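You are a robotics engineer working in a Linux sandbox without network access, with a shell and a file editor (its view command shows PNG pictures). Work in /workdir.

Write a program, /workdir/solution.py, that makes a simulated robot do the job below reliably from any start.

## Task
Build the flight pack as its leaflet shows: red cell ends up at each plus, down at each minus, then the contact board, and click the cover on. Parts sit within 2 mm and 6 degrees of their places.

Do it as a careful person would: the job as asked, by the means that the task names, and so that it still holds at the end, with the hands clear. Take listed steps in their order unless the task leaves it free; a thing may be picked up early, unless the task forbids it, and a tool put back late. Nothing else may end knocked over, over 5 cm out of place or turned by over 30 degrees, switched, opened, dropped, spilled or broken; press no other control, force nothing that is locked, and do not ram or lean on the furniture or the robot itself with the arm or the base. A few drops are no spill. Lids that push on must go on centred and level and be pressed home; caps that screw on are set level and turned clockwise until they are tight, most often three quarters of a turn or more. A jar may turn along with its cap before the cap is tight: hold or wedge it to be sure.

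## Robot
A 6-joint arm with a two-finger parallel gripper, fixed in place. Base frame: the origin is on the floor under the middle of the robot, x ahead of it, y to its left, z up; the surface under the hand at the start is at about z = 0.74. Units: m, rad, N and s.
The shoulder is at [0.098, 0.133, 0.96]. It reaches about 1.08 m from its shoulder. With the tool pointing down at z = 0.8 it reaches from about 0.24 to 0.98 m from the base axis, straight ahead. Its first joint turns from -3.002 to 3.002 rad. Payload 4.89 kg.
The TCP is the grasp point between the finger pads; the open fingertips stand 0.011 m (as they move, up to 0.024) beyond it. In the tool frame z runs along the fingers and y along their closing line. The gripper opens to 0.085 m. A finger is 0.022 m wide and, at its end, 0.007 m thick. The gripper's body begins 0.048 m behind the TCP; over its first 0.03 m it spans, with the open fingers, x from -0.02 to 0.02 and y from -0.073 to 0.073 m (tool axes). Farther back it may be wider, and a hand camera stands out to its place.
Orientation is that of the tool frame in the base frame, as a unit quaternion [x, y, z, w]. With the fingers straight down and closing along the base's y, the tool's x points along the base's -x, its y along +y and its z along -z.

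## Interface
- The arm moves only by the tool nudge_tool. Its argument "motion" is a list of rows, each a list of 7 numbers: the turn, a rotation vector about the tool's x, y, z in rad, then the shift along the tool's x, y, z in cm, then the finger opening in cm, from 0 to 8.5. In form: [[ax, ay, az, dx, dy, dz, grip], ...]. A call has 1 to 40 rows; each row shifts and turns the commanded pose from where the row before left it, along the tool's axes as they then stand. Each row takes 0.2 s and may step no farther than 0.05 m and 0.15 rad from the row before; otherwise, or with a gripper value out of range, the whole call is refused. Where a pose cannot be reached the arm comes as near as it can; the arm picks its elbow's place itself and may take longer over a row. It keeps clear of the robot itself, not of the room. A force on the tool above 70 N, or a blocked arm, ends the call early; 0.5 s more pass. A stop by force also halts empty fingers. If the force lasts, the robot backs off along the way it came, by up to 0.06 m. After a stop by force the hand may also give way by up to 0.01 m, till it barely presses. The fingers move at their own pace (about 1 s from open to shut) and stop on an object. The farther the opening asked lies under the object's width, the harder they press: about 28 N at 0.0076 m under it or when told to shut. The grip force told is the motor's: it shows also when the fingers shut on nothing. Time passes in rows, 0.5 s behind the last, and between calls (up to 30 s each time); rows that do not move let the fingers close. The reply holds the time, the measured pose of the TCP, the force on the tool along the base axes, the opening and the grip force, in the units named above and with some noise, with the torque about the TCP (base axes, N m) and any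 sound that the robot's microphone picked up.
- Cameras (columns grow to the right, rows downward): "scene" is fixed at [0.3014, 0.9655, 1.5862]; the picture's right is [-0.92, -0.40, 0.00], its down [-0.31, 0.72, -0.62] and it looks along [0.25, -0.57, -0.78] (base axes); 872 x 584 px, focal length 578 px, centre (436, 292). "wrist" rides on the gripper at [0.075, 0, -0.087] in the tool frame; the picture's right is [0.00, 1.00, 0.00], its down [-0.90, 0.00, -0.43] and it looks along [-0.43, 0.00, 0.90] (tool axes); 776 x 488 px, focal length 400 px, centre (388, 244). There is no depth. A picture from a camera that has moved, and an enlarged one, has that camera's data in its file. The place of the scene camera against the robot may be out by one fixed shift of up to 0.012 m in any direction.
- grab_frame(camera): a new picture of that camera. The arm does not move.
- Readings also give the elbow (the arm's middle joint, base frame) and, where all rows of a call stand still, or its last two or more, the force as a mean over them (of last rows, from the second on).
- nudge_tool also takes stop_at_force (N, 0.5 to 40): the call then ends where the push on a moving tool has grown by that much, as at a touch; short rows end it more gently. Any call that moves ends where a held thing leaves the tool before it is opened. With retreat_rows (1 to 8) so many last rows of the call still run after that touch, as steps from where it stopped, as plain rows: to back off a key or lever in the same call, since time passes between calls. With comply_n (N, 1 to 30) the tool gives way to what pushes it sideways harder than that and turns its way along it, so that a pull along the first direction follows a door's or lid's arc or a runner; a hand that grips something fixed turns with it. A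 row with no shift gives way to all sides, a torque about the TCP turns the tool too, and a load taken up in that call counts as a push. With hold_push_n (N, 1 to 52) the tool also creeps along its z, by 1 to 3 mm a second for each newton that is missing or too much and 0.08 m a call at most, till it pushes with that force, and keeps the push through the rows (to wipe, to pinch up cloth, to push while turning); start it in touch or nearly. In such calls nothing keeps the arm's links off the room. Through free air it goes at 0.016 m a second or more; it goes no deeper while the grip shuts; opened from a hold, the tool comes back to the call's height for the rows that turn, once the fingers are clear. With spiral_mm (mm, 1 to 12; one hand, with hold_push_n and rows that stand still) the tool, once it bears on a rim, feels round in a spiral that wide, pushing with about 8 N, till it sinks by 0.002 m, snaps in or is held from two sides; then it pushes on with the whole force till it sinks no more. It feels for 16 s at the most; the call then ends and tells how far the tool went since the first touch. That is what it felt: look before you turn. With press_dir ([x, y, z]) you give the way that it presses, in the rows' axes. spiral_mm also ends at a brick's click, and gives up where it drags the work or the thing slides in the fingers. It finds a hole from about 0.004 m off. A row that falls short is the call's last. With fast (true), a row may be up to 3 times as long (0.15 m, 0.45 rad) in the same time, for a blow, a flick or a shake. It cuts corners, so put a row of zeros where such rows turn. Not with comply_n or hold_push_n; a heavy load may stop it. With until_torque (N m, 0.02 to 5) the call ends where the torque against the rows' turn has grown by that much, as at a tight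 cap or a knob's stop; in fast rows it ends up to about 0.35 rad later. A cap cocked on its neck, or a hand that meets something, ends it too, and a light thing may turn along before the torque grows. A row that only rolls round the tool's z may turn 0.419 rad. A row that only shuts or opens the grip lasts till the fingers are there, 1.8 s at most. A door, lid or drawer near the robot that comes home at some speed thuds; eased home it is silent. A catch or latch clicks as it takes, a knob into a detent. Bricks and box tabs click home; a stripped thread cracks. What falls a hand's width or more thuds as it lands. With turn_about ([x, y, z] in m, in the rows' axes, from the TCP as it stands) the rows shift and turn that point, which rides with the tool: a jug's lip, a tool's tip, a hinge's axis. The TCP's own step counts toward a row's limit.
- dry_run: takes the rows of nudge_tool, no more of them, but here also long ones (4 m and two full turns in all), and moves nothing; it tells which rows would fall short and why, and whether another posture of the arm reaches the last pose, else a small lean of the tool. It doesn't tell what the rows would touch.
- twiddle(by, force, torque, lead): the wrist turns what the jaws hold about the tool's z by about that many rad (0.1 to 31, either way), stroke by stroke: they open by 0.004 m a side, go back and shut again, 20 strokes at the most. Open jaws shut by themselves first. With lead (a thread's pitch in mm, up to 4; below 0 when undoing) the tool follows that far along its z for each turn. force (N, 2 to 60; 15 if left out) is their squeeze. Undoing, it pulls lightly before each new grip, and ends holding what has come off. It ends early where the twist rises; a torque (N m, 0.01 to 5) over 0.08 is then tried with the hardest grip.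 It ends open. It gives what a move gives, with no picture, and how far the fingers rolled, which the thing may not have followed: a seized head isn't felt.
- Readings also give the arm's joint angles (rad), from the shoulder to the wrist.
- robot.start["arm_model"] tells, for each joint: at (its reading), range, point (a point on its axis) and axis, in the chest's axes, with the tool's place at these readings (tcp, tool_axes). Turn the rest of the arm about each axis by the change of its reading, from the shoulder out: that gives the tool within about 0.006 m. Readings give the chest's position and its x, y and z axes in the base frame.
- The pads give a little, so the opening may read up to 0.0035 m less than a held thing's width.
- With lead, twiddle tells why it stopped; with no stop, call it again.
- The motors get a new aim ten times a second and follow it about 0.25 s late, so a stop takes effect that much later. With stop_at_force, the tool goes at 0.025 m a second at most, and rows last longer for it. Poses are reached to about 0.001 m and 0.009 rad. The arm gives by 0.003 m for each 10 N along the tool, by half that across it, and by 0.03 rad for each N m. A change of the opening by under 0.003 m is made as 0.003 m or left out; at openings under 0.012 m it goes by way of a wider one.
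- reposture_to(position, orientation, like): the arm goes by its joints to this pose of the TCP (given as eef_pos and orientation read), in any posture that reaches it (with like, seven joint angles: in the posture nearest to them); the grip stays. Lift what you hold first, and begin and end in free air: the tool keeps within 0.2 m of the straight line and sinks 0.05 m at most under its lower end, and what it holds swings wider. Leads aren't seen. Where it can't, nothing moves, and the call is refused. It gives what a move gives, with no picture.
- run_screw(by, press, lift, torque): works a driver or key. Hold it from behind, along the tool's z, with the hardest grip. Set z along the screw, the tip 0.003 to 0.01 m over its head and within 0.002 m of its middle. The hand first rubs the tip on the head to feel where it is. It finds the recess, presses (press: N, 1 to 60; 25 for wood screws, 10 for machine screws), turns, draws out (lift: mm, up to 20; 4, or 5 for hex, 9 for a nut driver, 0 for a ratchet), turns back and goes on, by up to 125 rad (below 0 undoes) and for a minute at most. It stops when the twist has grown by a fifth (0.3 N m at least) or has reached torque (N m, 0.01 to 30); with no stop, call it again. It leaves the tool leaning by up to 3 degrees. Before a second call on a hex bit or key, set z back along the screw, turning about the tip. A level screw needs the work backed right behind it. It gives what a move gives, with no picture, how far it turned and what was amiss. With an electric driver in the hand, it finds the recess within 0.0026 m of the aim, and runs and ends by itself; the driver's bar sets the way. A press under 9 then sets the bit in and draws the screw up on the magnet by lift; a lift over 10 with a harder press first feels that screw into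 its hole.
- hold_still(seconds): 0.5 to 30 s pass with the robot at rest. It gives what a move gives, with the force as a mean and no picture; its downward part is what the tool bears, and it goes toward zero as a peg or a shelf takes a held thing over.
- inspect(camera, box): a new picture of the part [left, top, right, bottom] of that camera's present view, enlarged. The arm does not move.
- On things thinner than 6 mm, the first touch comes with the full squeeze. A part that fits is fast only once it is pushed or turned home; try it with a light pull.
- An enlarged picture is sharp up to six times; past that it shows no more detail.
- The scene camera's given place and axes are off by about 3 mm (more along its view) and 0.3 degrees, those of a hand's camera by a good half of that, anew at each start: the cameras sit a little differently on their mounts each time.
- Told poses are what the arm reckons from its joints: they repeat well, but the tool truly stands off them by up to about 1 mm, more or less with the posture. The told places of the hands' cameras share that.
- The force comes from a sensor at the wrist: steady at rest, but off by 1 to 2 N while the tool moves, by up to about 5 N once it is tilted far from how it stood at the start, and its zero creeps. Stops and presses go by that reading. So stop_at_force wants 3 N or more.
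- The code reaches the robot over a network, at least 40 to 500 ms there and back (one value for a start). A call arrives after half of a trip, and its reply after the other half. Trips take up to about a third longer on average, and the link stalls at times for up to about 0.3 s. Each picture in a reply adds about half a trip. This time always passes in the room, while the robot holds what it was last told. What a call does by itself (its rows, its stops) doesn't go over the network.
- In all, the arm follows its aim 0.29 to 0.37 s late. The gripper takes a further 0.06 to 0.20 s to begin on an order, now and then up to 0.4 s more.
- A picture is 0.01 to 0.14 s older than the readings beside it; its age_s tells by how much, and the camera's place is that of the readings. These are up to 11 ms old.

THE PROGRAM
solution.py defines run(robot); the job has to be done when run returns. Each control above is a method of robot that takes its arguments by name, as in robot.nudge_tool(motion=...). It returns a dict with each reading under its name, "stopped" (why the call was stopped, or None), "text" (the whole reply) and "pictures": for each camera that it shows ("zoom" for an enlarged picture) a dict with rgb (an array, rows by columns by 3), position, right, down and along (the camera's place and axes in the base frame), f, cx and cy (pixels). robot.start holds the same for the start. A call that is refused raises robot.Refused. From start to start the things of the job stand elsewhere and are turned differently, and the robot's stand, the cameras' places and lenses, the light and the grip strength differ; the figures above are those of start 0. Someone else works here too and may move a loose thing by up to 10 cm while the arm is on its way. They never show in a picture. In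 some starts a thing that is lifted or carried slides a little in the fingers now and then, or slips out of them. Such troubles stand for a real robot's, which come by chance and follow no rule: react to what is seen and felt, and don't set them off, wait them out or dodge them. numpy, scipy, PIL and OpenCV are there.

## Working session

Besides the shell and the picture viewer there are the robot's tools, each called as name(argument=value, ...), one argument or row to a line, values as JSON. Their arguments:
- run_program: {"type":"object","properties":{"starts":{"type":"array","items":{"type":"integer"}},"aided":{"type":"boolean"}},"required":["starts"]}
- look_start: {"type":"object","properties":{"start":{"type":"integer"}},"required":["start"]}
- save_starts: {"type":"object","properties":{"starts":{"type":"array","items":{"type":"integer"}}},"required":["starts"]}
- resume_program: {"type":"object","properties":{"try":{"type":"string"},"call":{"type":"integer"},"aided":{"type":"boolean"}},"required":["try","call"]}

Start 0 reads:
time_s: 0.0
eef_pos: [0.5606, -0.0051, 1.031]
orientation: [0.0, 1.0, 0.0, 0.0]
wrist_force: [0.0, 0.0, 0.0]
wrist_torque: [0.0, 0.0, 0.0]
finger_gap: 0.0851
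gripper_force: 0.1
joint angles: [-0.281, 0.016, 0.0, 1.845, 1.861, 1.571, -0.281]
elbow: [0.068, 0.005, 1.385]
chest position: [-0.0001, -0.0, 0.96]
chest axes: [[1.0, 0.0, 0.0], [0.0, 1.0, 0.0], [0.0, 0.0, 1.0]]
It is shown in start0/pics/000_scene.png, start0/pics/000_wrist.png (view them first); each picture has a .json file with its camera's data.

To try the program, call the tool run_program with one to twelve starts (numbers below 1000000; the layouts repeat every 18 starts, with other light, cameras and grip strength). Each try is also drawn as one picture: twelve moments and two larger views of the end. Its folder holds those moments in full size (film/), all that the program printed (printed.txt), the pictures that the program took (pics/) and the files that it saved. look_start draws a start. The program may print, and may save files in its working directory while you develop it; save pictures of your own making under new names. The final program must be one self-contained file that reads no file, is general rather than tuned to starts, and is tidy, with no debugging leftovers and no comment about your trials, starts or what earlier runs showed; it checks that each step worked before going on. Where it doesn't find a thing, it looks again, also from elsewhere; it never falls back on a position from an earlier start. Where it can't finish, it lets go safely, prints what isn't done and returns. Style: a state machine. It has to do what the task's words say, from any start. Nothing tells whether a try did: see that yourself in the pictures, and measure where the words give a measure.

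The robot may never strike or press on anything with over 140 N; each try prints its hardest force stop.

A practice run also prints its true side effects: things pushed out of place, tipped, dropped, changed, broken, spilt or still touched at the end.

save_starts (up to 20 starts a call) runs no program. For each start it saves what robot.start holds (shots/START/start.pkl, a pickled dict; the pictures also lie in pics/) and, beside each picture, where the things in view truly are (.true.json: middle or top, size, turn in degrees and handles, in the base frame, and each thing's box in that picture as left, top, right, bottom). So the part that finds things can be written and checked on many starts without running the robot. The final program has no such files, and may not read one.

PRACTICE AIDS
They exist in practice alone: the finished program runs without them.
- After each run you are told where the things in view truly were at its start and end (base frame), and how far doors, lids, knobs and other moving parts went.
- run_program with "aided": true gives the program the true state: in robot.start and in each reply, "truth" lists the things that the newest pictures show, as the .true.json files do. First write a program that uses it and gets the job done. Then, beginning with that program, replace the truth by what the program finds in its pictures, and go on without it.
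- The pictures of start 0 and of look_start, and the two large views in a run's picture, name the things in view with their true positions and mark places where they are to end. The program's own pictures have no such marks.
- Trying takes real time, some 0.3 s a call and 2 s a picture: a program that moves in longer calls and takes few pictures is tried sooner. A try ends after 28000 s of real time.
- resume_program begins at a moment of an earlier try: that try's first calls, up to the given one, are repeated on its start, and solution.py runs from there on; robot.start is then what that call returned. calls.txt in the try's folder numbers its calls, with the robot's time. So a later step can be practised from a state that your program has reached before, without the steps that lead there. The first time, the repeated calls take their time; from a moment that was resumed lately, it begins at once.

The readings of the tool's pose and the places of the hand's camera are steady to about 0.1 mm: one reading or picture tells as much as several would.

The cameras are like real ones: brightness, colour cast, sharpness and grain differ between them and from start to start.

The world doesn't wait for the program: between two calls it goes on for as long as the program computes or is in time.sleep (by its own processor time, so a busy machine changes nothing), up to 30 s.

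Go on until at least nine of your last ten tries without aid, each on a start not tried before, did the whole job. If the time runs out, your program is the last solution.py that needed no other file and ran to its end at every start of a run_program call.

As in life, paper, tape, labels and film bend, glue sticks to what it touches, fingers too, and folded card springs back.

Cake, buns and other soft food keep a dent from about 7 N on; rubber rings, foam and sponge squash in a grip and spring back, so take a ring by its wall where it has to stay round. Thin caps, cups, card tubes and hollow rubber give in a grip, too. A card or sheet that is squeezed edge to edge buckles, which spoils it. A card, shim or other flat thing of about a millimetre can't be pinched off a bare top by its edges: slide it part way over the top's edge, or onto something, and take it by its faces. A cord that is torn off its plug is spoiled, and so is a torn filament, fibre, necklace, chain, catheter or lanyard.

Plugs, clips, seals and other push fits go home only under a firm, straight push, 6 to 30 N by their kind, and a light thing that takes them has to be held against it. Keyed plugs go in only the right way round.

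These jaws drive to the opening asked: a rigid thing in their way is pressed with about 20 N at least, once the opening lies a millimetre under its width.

```bash
cd /workdir; ls -laR . | head -50; cat start0/pics/*.json; nproc; free -g; python3 -c "import cv2, scipy, numpy; print(cv2.__version__, scipy.__version__, numpy.__version__)"
```

```text
.:
total 16
drwxr-xr-x  4 agent agent 4096 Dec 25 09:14 .
drwxr-xr-x 22 root  root  4096 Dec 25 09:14 ..
drwxr-xr-x  2 agent agent 4096 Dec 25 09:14 pics
drwxr-xr-x  3 agent agent 4096 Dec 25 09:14 start0

./pics:
total 8
drwxr-xr-x 2 agent agent 4096 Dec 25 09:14 .
drwxr-xr-x 4 agent agent 4096 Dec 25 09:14 ..

./start0:
total 12
drwxr-xr-x 3 agent agent 4096 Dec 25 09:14 .
drwxr-xr-x 4 agent agent 4096 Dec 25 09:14 ..
drwxr-xr-x 2 agent agent 4096 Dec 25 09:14 pics

./start0/pics:
total 1336
drwxr-xr-x 2 agent agent   4096 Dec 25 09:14 .
drwxr-xr-x 3 agent agent   4096 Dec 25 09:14 ..
-rw-r--r-- 1 agent agent    197 Jan  1  1970 000_scene.json
-rw-r--r-- 1 agent agent 907653 Jan  1  1970 000_scene.png
-rw-r--r-- 1 agent agent    196 Jan  1  1970 000_wrist.json
-rw-r--r-- 1 agent agent 440177 Jan  1  1970 000_wrist.png
{"position": [0.3014, 0.9655, 1.5862], "right": [-0.916, -0.4013, 0.0], "down": [-0.3138, 0.7162, -0.6234], "along": [0.2501, -0.571, -0.7819], "f": 577.7, "cx": 436.0, "cy": 292.0, "age_s": 0.102}{"position": [0.4856, -0.0041, 1.1184], "right": [-0.0002, 1.0, 0.0003], "down": [0.9026, 0.0001, 0.4303], "along": [0.4303, 0.0004, -0.9026], "f": 400.2, "cx": 388.0, "cy": 244.0, "age_s": 0.025}2
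               total        used        free      shared  buff/cache   available
Mem:               3           0           3           0           0           3
Swap:              0           0           0
4.12.0 1.16.1 2.3.5
```

View /workdir/start0/pics/000_scene.png

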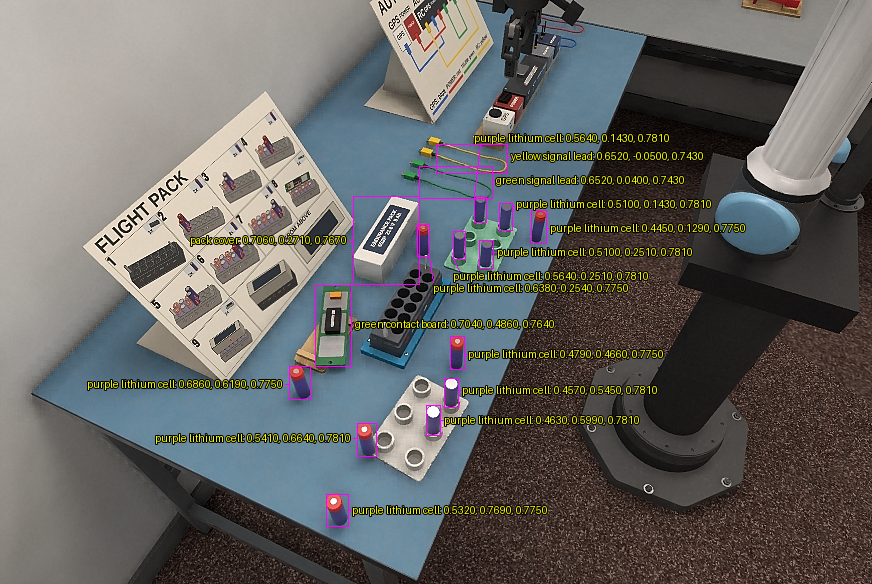

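View /workdir/start0/pics/000_wrist.png

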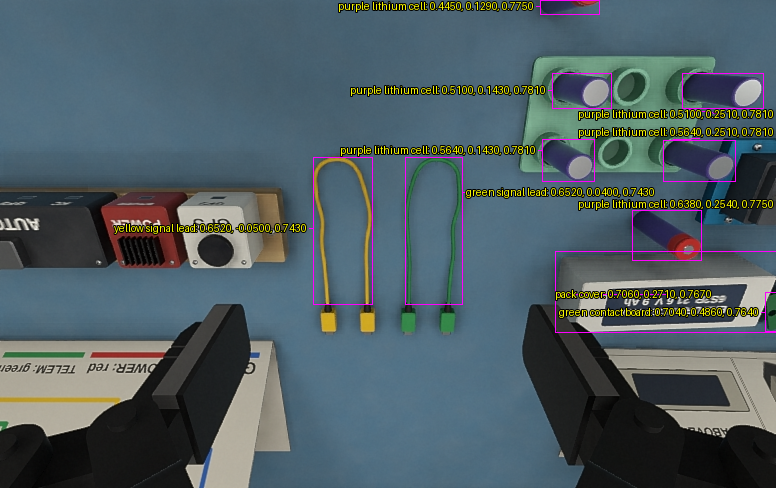

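save_starts(
  starts=[0,1,2,3,4,5,6,7,8,9,10,11,12,13,14,15,16,17],
)

```text
shots/0: start.pkl, pics/000_scene.true.json, pics/000_wrist.true.json
shots/1: start.pkl, pics/000_scene.true.json, pics/000_wrist.true.json
shots/2: start.pkl, pics/000_scene.true.json, pics/000_wrist.true.json
shots/3: start.pkl, pics/000_scene.true.json, pics/000_wrist.true.json
shots/4: start.pkl, pics/000_scene.true.json, pics/000_wrist.true.json
shots/5: start.pkl, pics/000_scene.true.json, pics/000_wrist.true.json
shots/6: start.pkl, pics/000_scene.true.json, pics/000_wrist.true.json
shots/7: start.pkl, pics/000_scene.true.json, pics/000_wrist.true.json
shots/8: start.pkl, pics/000_scene.true.json, pics/000_wrist.true.json
shots/9: start.pkl, pics/000_scene.true.json, pics/000_wrist.true.json
shots/10: start.pkl, pics/000_scene.true.json, pics/000_wrist.true.json
shots/11: start.pkl, pics/000_scene.true.json, pics/000_wrist.true.json
shots/12: start.pkl, pics/000_scene.true.json, pics/000_wrist.true.json
shots/13: start.pkl, pics/000_scene.true.json, pics/000_wrist.true.json
shots/14: start.pkl, pics/000_scene.true.json, pics/000_wrist.true.json
shots/15: start.pkl, pics/000_scene.true.json, pics/000_wrist.true.json
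shots/16: start.pkl, pics/000_scene.true.json, pics/000_wrist.true.json
shots/17: start.pkl, pics/000_scene.true.json, pics/000_wrist.true.json
```

```bash
cd /workdir; ls -R shots/0; python3 -c "
import json,pickle
for n in ['scene','wrist']:
    d=json.load(open('shots/0/pics/000_%s.true.json'%n))
    print(type(d))
    for t in (d if isinstance(d,list) else d.items()): print(t)
s=pickle.load(open('shots/0/start.pkl','rb'))
for k,v in s.items():
    if k!='pictures': print(k,v)
for k,v in s['pictures'].items(): print(k,{a:b for a,b in v.items() if a!='rgb'})
"
```

```text
shots/0:
pics
start.pkl

shots/0/pics:
000_scene.json
000_scene.png
000_scene.true.json
000_wrist.json
000_wrist.png
000_wrist.true.json
<class 'dict'>
('time_s', 0.0)
('things', [{'name': 'purple lithium cell', 'centre': [0.532, 0.769, 0.775], 'size': [0.021, 0.021, 0.07], 'yaw': 100.0, 'tilt': 0, 'foot_top_z': [0.74, 0.81], 'box': [326, 494, 348, 526]}, {'name': 'purple lithium cell', 'centre': [0.445, 0.129, 0.775], 'size': [0.021, 0.021, 0.07], 'yaw': 6.0, 'tilt': 0, 'foot_top_z': [0.74, 0.81], 'box': [531, 210, 546, 243]}, {'name': 'purple lithium cell', 'centre': [0.463, 0.599, 0.781], 'size': [0.021, 0.021, 0.07], 'yaw': -7.0, 'tilt': 180, 'foot_top_z': [0.746, 0.816], 'box': [426, 405, 440, 435]}, {'name': 'purple lithium cell', 'centre': [0.457, 0.545, 0.781], 'size': [0.021, 0.021, 0.07], 'yaw': -7.0, 'tilt': 180, 'foot_top_z': [0.746, 0.816], 'box': [444, 378, 458, 407]}, {'name': 'purple lithium cell', 'centre': [0.541, 0.664, 0.781], 'size': [0.021, 0.021, 0.07], 'yaw': 172.0, 'tilt': 0, 'foot_top_z': [0.746, 0.816], 'box': [357, 423, 376, 456]}, {'name': 'purple lithium cell', 'centre': [0.686, 0.619, 0.775], 'size': [0.021, 0.021, 0.07], 'yaw': 20.0, 'tilt': 0, 'foot_top_z': [0.74, 0.81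], 'box': [289, 366, 310, 399]}, {'name': 'purple lithium cell', 'centre': [0.51, 0.251, 0.781], 'size': [0.021, 0.021, 0.07], 'yaw': 0.0, 'tilt': 180, 'foot_top_z': [0.746, 0.816], 'box': [479, 240, 493, 268]}, {'name': 'purple lithium cell', 'centre': [0.564, 0.251, 0.781], 'size': [0.021, 0.021, 0.07], 'yaw': 0.0, 'tilt': 180, 'foot_top_z': [0.746, 0.816], 'box': [453, 231, 465, 259]}, {'name': 'purple lithium cell', 'centre': [0.479, 0.466, 0.775], 'size': [0.021, 0.021, 0.07], 'yaw': -96.0, 'tilt': 0, 'foot_top_z': [0.74, 0.81], 'box': [450, 336, 464, 369]}, {'name': 'purple lithium cell', 'centre': [0.638, 0.254, 0.775], 'size': [0.021, 0.021, 0.07], 'yaw': -154.0, 'tilt': 0, 'foot_top_z': [0.74, 0.81], 'box': [417, 224, 429, 256]}, {'name': 'purple lithium cell', 'centre': [0.51, 0.143, 0.781], 'size': [0.021, 0.021, 0.07], 'yaw': 0.0, 'tilt': 180, 'foot_top_z': [0.746, 0.816], 'box': [499, 203, 512, 230]}, {'name': 'purple lithium cell', 'centre': [0.564, 0.143, 0.781], 'size': [0.021, 0.021, 0.07], 'yaw': 0.0, 'tilt': 180, 'foot_top_z': [0.746, 0.816], 'box': [474, 196, 486, 222]}, {'name': 'green contact board', 'centre': [0.704, 0.486, 0.764], 'size': [0.173, 0.05, 0.015], 'yaw': 116.0, 'tilt': 0, 'foot_top_z': [0.756, 0.771], 'box': [315, 285, 351, 366]}, {'name': 'pack cover', 'centre': [0.706, 0.271, 0.767], 'size': [0.18, 0.058, 0.054], 'yaw': -87.0, 'tilt': 0, 'foot_top_z': [0.74, 0.794], 'box': [353, 196, 419, 284]}, {'name': 'yellow signal lead', 'centre': [0.652, -0.05, 0.743], 'corners': [[0.737, -0.028, 0.746], [0.58, -0.039, 0.742], [0.583, -0.071, 0.742], [0.737, -0.072, 0.746]], 'top_z': 0.746, 'box': [436, 144, 507, 173]}, {'name': 'green signal lead', 'centre': [0.652, 0.04, 0.743], 'corners': [[0.737, 0.062, 0.746], [0.58, 0.056, 0.742], [0.579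, 0.029, 0.742], [0.737, 0.018, 0.746]], 'top_z': 0.746, 'box': [419, 166, 492, 198]}])
<class 'dict'>
('time_s', 0.0)
('things', [{'name': 'purple lithium cell', 'centre': [0.532, 0.769, 0.775], 'size': [0.021, 0.021, 0.07], 'yaw': 100.0, 'tilt': 0, 'foot_top_z': [0.74, 0.81]}, {'name': 'purple lithium cell', 'centre': [0.445, 0.129, 0.775], 'size': [0.021, 0.021, 0.07], 'yaw': 6.0, 'tilt': 0, 'foot_top_z': [0.74, 0.81], 'box': [540, 0, 599, 14]}, {'name': 'purple lithium cell', 'centre': [0.463, 0.599, 0.781], 'size': [0.021, 0.021, 0.07], 'yaw': -7.0, 'tilt': 180, 'foot_top_z': [0.746, 0.816]}, {'name': 'purple lithium cell', 'centre': [0.457, 0.545, 0.781], 'size': [0.021, 0.021, 0.07], 'yaw': -7.0, 'tilt': 180, 'foot_top_z': [0.746, 0.816]}, {'name': 'purple lithium cell', 'centre': [0.541, 0.664, 0.781], 'size': [0.021, 0.021, 0.07], 'yaw': 172.0, 'tilt': 0, 'foot_top_z': [0.746, 0.816]}, {'name': 'purple lithium cell', 'centre': [0.686, 0.619, 0.775], 'size': [0.021, 0.021, 0.07], 'yaw': 20.0, 'tilt': 0, 'foot_top_z': [0.74, 0.81]}, {'name': 'purple lithium cell', 'centre': [0.51, 0.251, 0.781], 'size': [0.021, 0.021, 0.07], 'yaw': 0.0, 'tilt': 180, 'foot_top_z': [0.746, 0.816], 'box': [682, 73, 763, 108]}, {'name': 'purple lithium cell', 'centre': [0.564, 0.251, 0.781], 'size': [0.021, 0.021, 0.07], 'yaw': 0.0, 'tilt': 180, 'foot_top_z': [0.746, 0.816], 'box': [663, 140, 735, 181]}, {'name': 'purple lithium cell', 'centre': [0.479, 0.466, 0.775], 'size': [0.021, 0.021, 0.07], 'yaw': -96.0, 'tilt': 0, 'foot_top_z': [0.74, 0.81]}, {'name': 'purple lithium cell', 'centre': [0.638, 0.254, 0.775], 'size': [0.021, 0.021, 0.07], 'yaw': -154.0, 'tilt': 0, 'foot_top_z': [0.74, 0.81], 'box': [632, 210, 701, 260]}, {'name': 'purple lithium cell', 'centre': [0.51, 0.143, 0.781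], 'size': [0.021, 0.021, 0.07], 'yaw': 0.0, 'tilt': 180, 'foot_top_z': [0.746, 0.816], 'box': [552, 73, 611, 108]}, {'name': 'purple lithium cell', 'centre': [0.564, 0.143, 0.781], 'size': [0.021, 0.021, 0.07], 'yaw': 0.0, 'tilt': 180, 'foot_top_z': [0.746, 0.816], 'box': [542, 139, 594, 181]}, {'name': 'green contact board', 'centre': [0.704, 0.486, 0.764], 'size': [0.173, 0.05, 0.015], 'yaw': 116.0, 'tilt': 0, 'foot_top_z': [0.756, 0.771], 'box': [765, 292, 776, 331]}, {'name': 'pack cover', 'centre': [0.706, 0.271, 0.767], 'size': [0.18, 0.058, 0.054], 'yaw': -87.0, 'tilt': 0, 'foot_top_z': [0.74, 0.794], 'box': [555, 251, 776, 332]}, {'name': 'yellow signal lead', 'centre': [0.652, -0.05, 0.743], 'corners': [[0.737, -0.028, 0.746], [0.58, -0.039, 0.742], [0.583, -0.071, 0.742], [0.737, -0.072, 0.746]], 'top_z': 0.746, 'box': [313, 157, 372, 304]}, {'name': 'green signal lead', 'centre': [0.652, 0.04, 0.743], 'corners': [[0.737, 0.062, 0.746], [0.58, 0.056, 0.742], [0.579, 0.029, 0.742], [0.737, 0.018, 0.746]], 'top_z': 0.746, 'box': [405, 157, 462, 304]}])
stopped None
text time_s: 0.0
eef_pos: [0.5606, -0.0051, 1.031]
orientation: [0.0, 1.0, 0.0, 0.0]
wrist_force: [0.0, 0.0, 0.0]
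wrist_torque: [0.0, 0.0, 0.0]
finger_gap: 0.0851
gripper_force: 0.1
joint angles: [-0.281, 0.016, 0.0, 1.845, 1.861, 1.571, -0.281]
elbow: [0.068, 0.005, 1.385]
chest position: [-0.0001, -0.0, 0.96]
chest axes: [[1.0, 0.0, 0.0], [0.0, 1.0, 0.0], [0.0, 0.0, 1.0]]
time_s 0.0
eef_pos [0.5606, -0.0051, 1.031]
orientation [0.0, 1.0, 0.0, 0.0]
wrist_force [0.0, 0.0, 0.0]
wrist_torque [0.0, 0.0, 0.0]
finger_gap 0.0851
gripper_force 0.1
joint angles [-0.281, 0.016, 0.0, 1.845, 1.861, 1.571, -0.281]
elbow [0.068, 0.005, 1.385]
chest position [-0.0001, -0.0, 0.96]
chest axes [[1.0, 0.0, 0.0], [0.0, 1.0, 0.0], [0.0, 0.0, 1.0]]
arm_model {'at': [-0.281, 0.01553, 0.0, 1.84499, 1.86035, 1.5708, -0.28082], 'range': [[-2.96706, 2.96706], [-1.65806, 1.95477], [0.0, 0.0], [0.03491, 2.86234], [-1.15192, 4.76475], [-2.96706, 2.96706], [-3.05433, 3.05433]], 'point': [[0.06, 0.0, 0.0], [0.0983, 0.1326, 0.0], [0.0983, 0.1326, 0.0], [0.0683, 0.0049, 0.4249], [0.4292, -0.0993, 0.313], [0.4644, 0.0228, 0.313], [0.5605, -0.005, 0.2129]], 'axis': [[0.0, 0.0, 1.0], [0.2773, 0.9608, 0.0], [0.0, 0.0, 0.0], [0.2773, 0.9608, 0.0], [-0.2773, -0.9608, 0.0], [-0.9608, 0.2773, 0.0001], [-0.0001, 0.0001, -1.0]], 'slides': [False, False, False, False, False, False, False], 'tcp': [0.5605, -0.005, 0.0709], 'tool_axes': [[-1.0, 0.0002, 0.0001], [0.0002, 1.0, 0.0001], [-0.0001, 0.0001, -1.0]]}
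scene {'position': array([0.3014, 0.9655, 1.5862]), 'right': array([-0.916 , -0.4013,  0.    ]), 'down': array([-0.3138,  0.7162, -0.6234]), 'along': array([ 0.2501, -0.571 , -0.7819]), 'f': 577.7, 'cx': 436.0, 'cy': 292.0, 'age_s': 0.102}
wrist {'position': array([ 0.4856, -0.0041,  1.1184]), 'right': array([-2.e-04,  1.e+00,  3.e-04]), 'down': array([9.026e-01, 1.000e-04, 4.303e-01]), 'along': array([ 4.303e-01,  4.000e-04, -9.026e-01]), 'f': 400.2, 'cx': 388.0, 'cy': 244.0, 'age_s': 0.025}
```

```bash
cd /workdir; mkdir -p tmp; python3 -c "
from PIL import Image
for g in range(3):
    M=Image.new('RGB',(872*2,584*3))
    for i in range(6):
        im=Image.open('shots/%d/pics/000_scene.png'%(g*6+i))
        print(g*6+i, im.size)
        M.paste(im,((i%2)*872,(i//2)*584))
    M.save('tmp/m%d.png'%g)
"
```

```text
0 (872, 584)
1 (872, 584)
2 (872, 584)
3 (872, 584)
4 (872, 584)
5 (872, 584)
6 (872, 584)
7 (872, 584)
8 (872, 584)
9 (872, 584)
10 (872, 584)
11 (872, 584)
12 (872, 584)
13 (872, 584)
14 (872, 584)
15 (872, 584)
16 (872, 584)
17 (872, 584)
```

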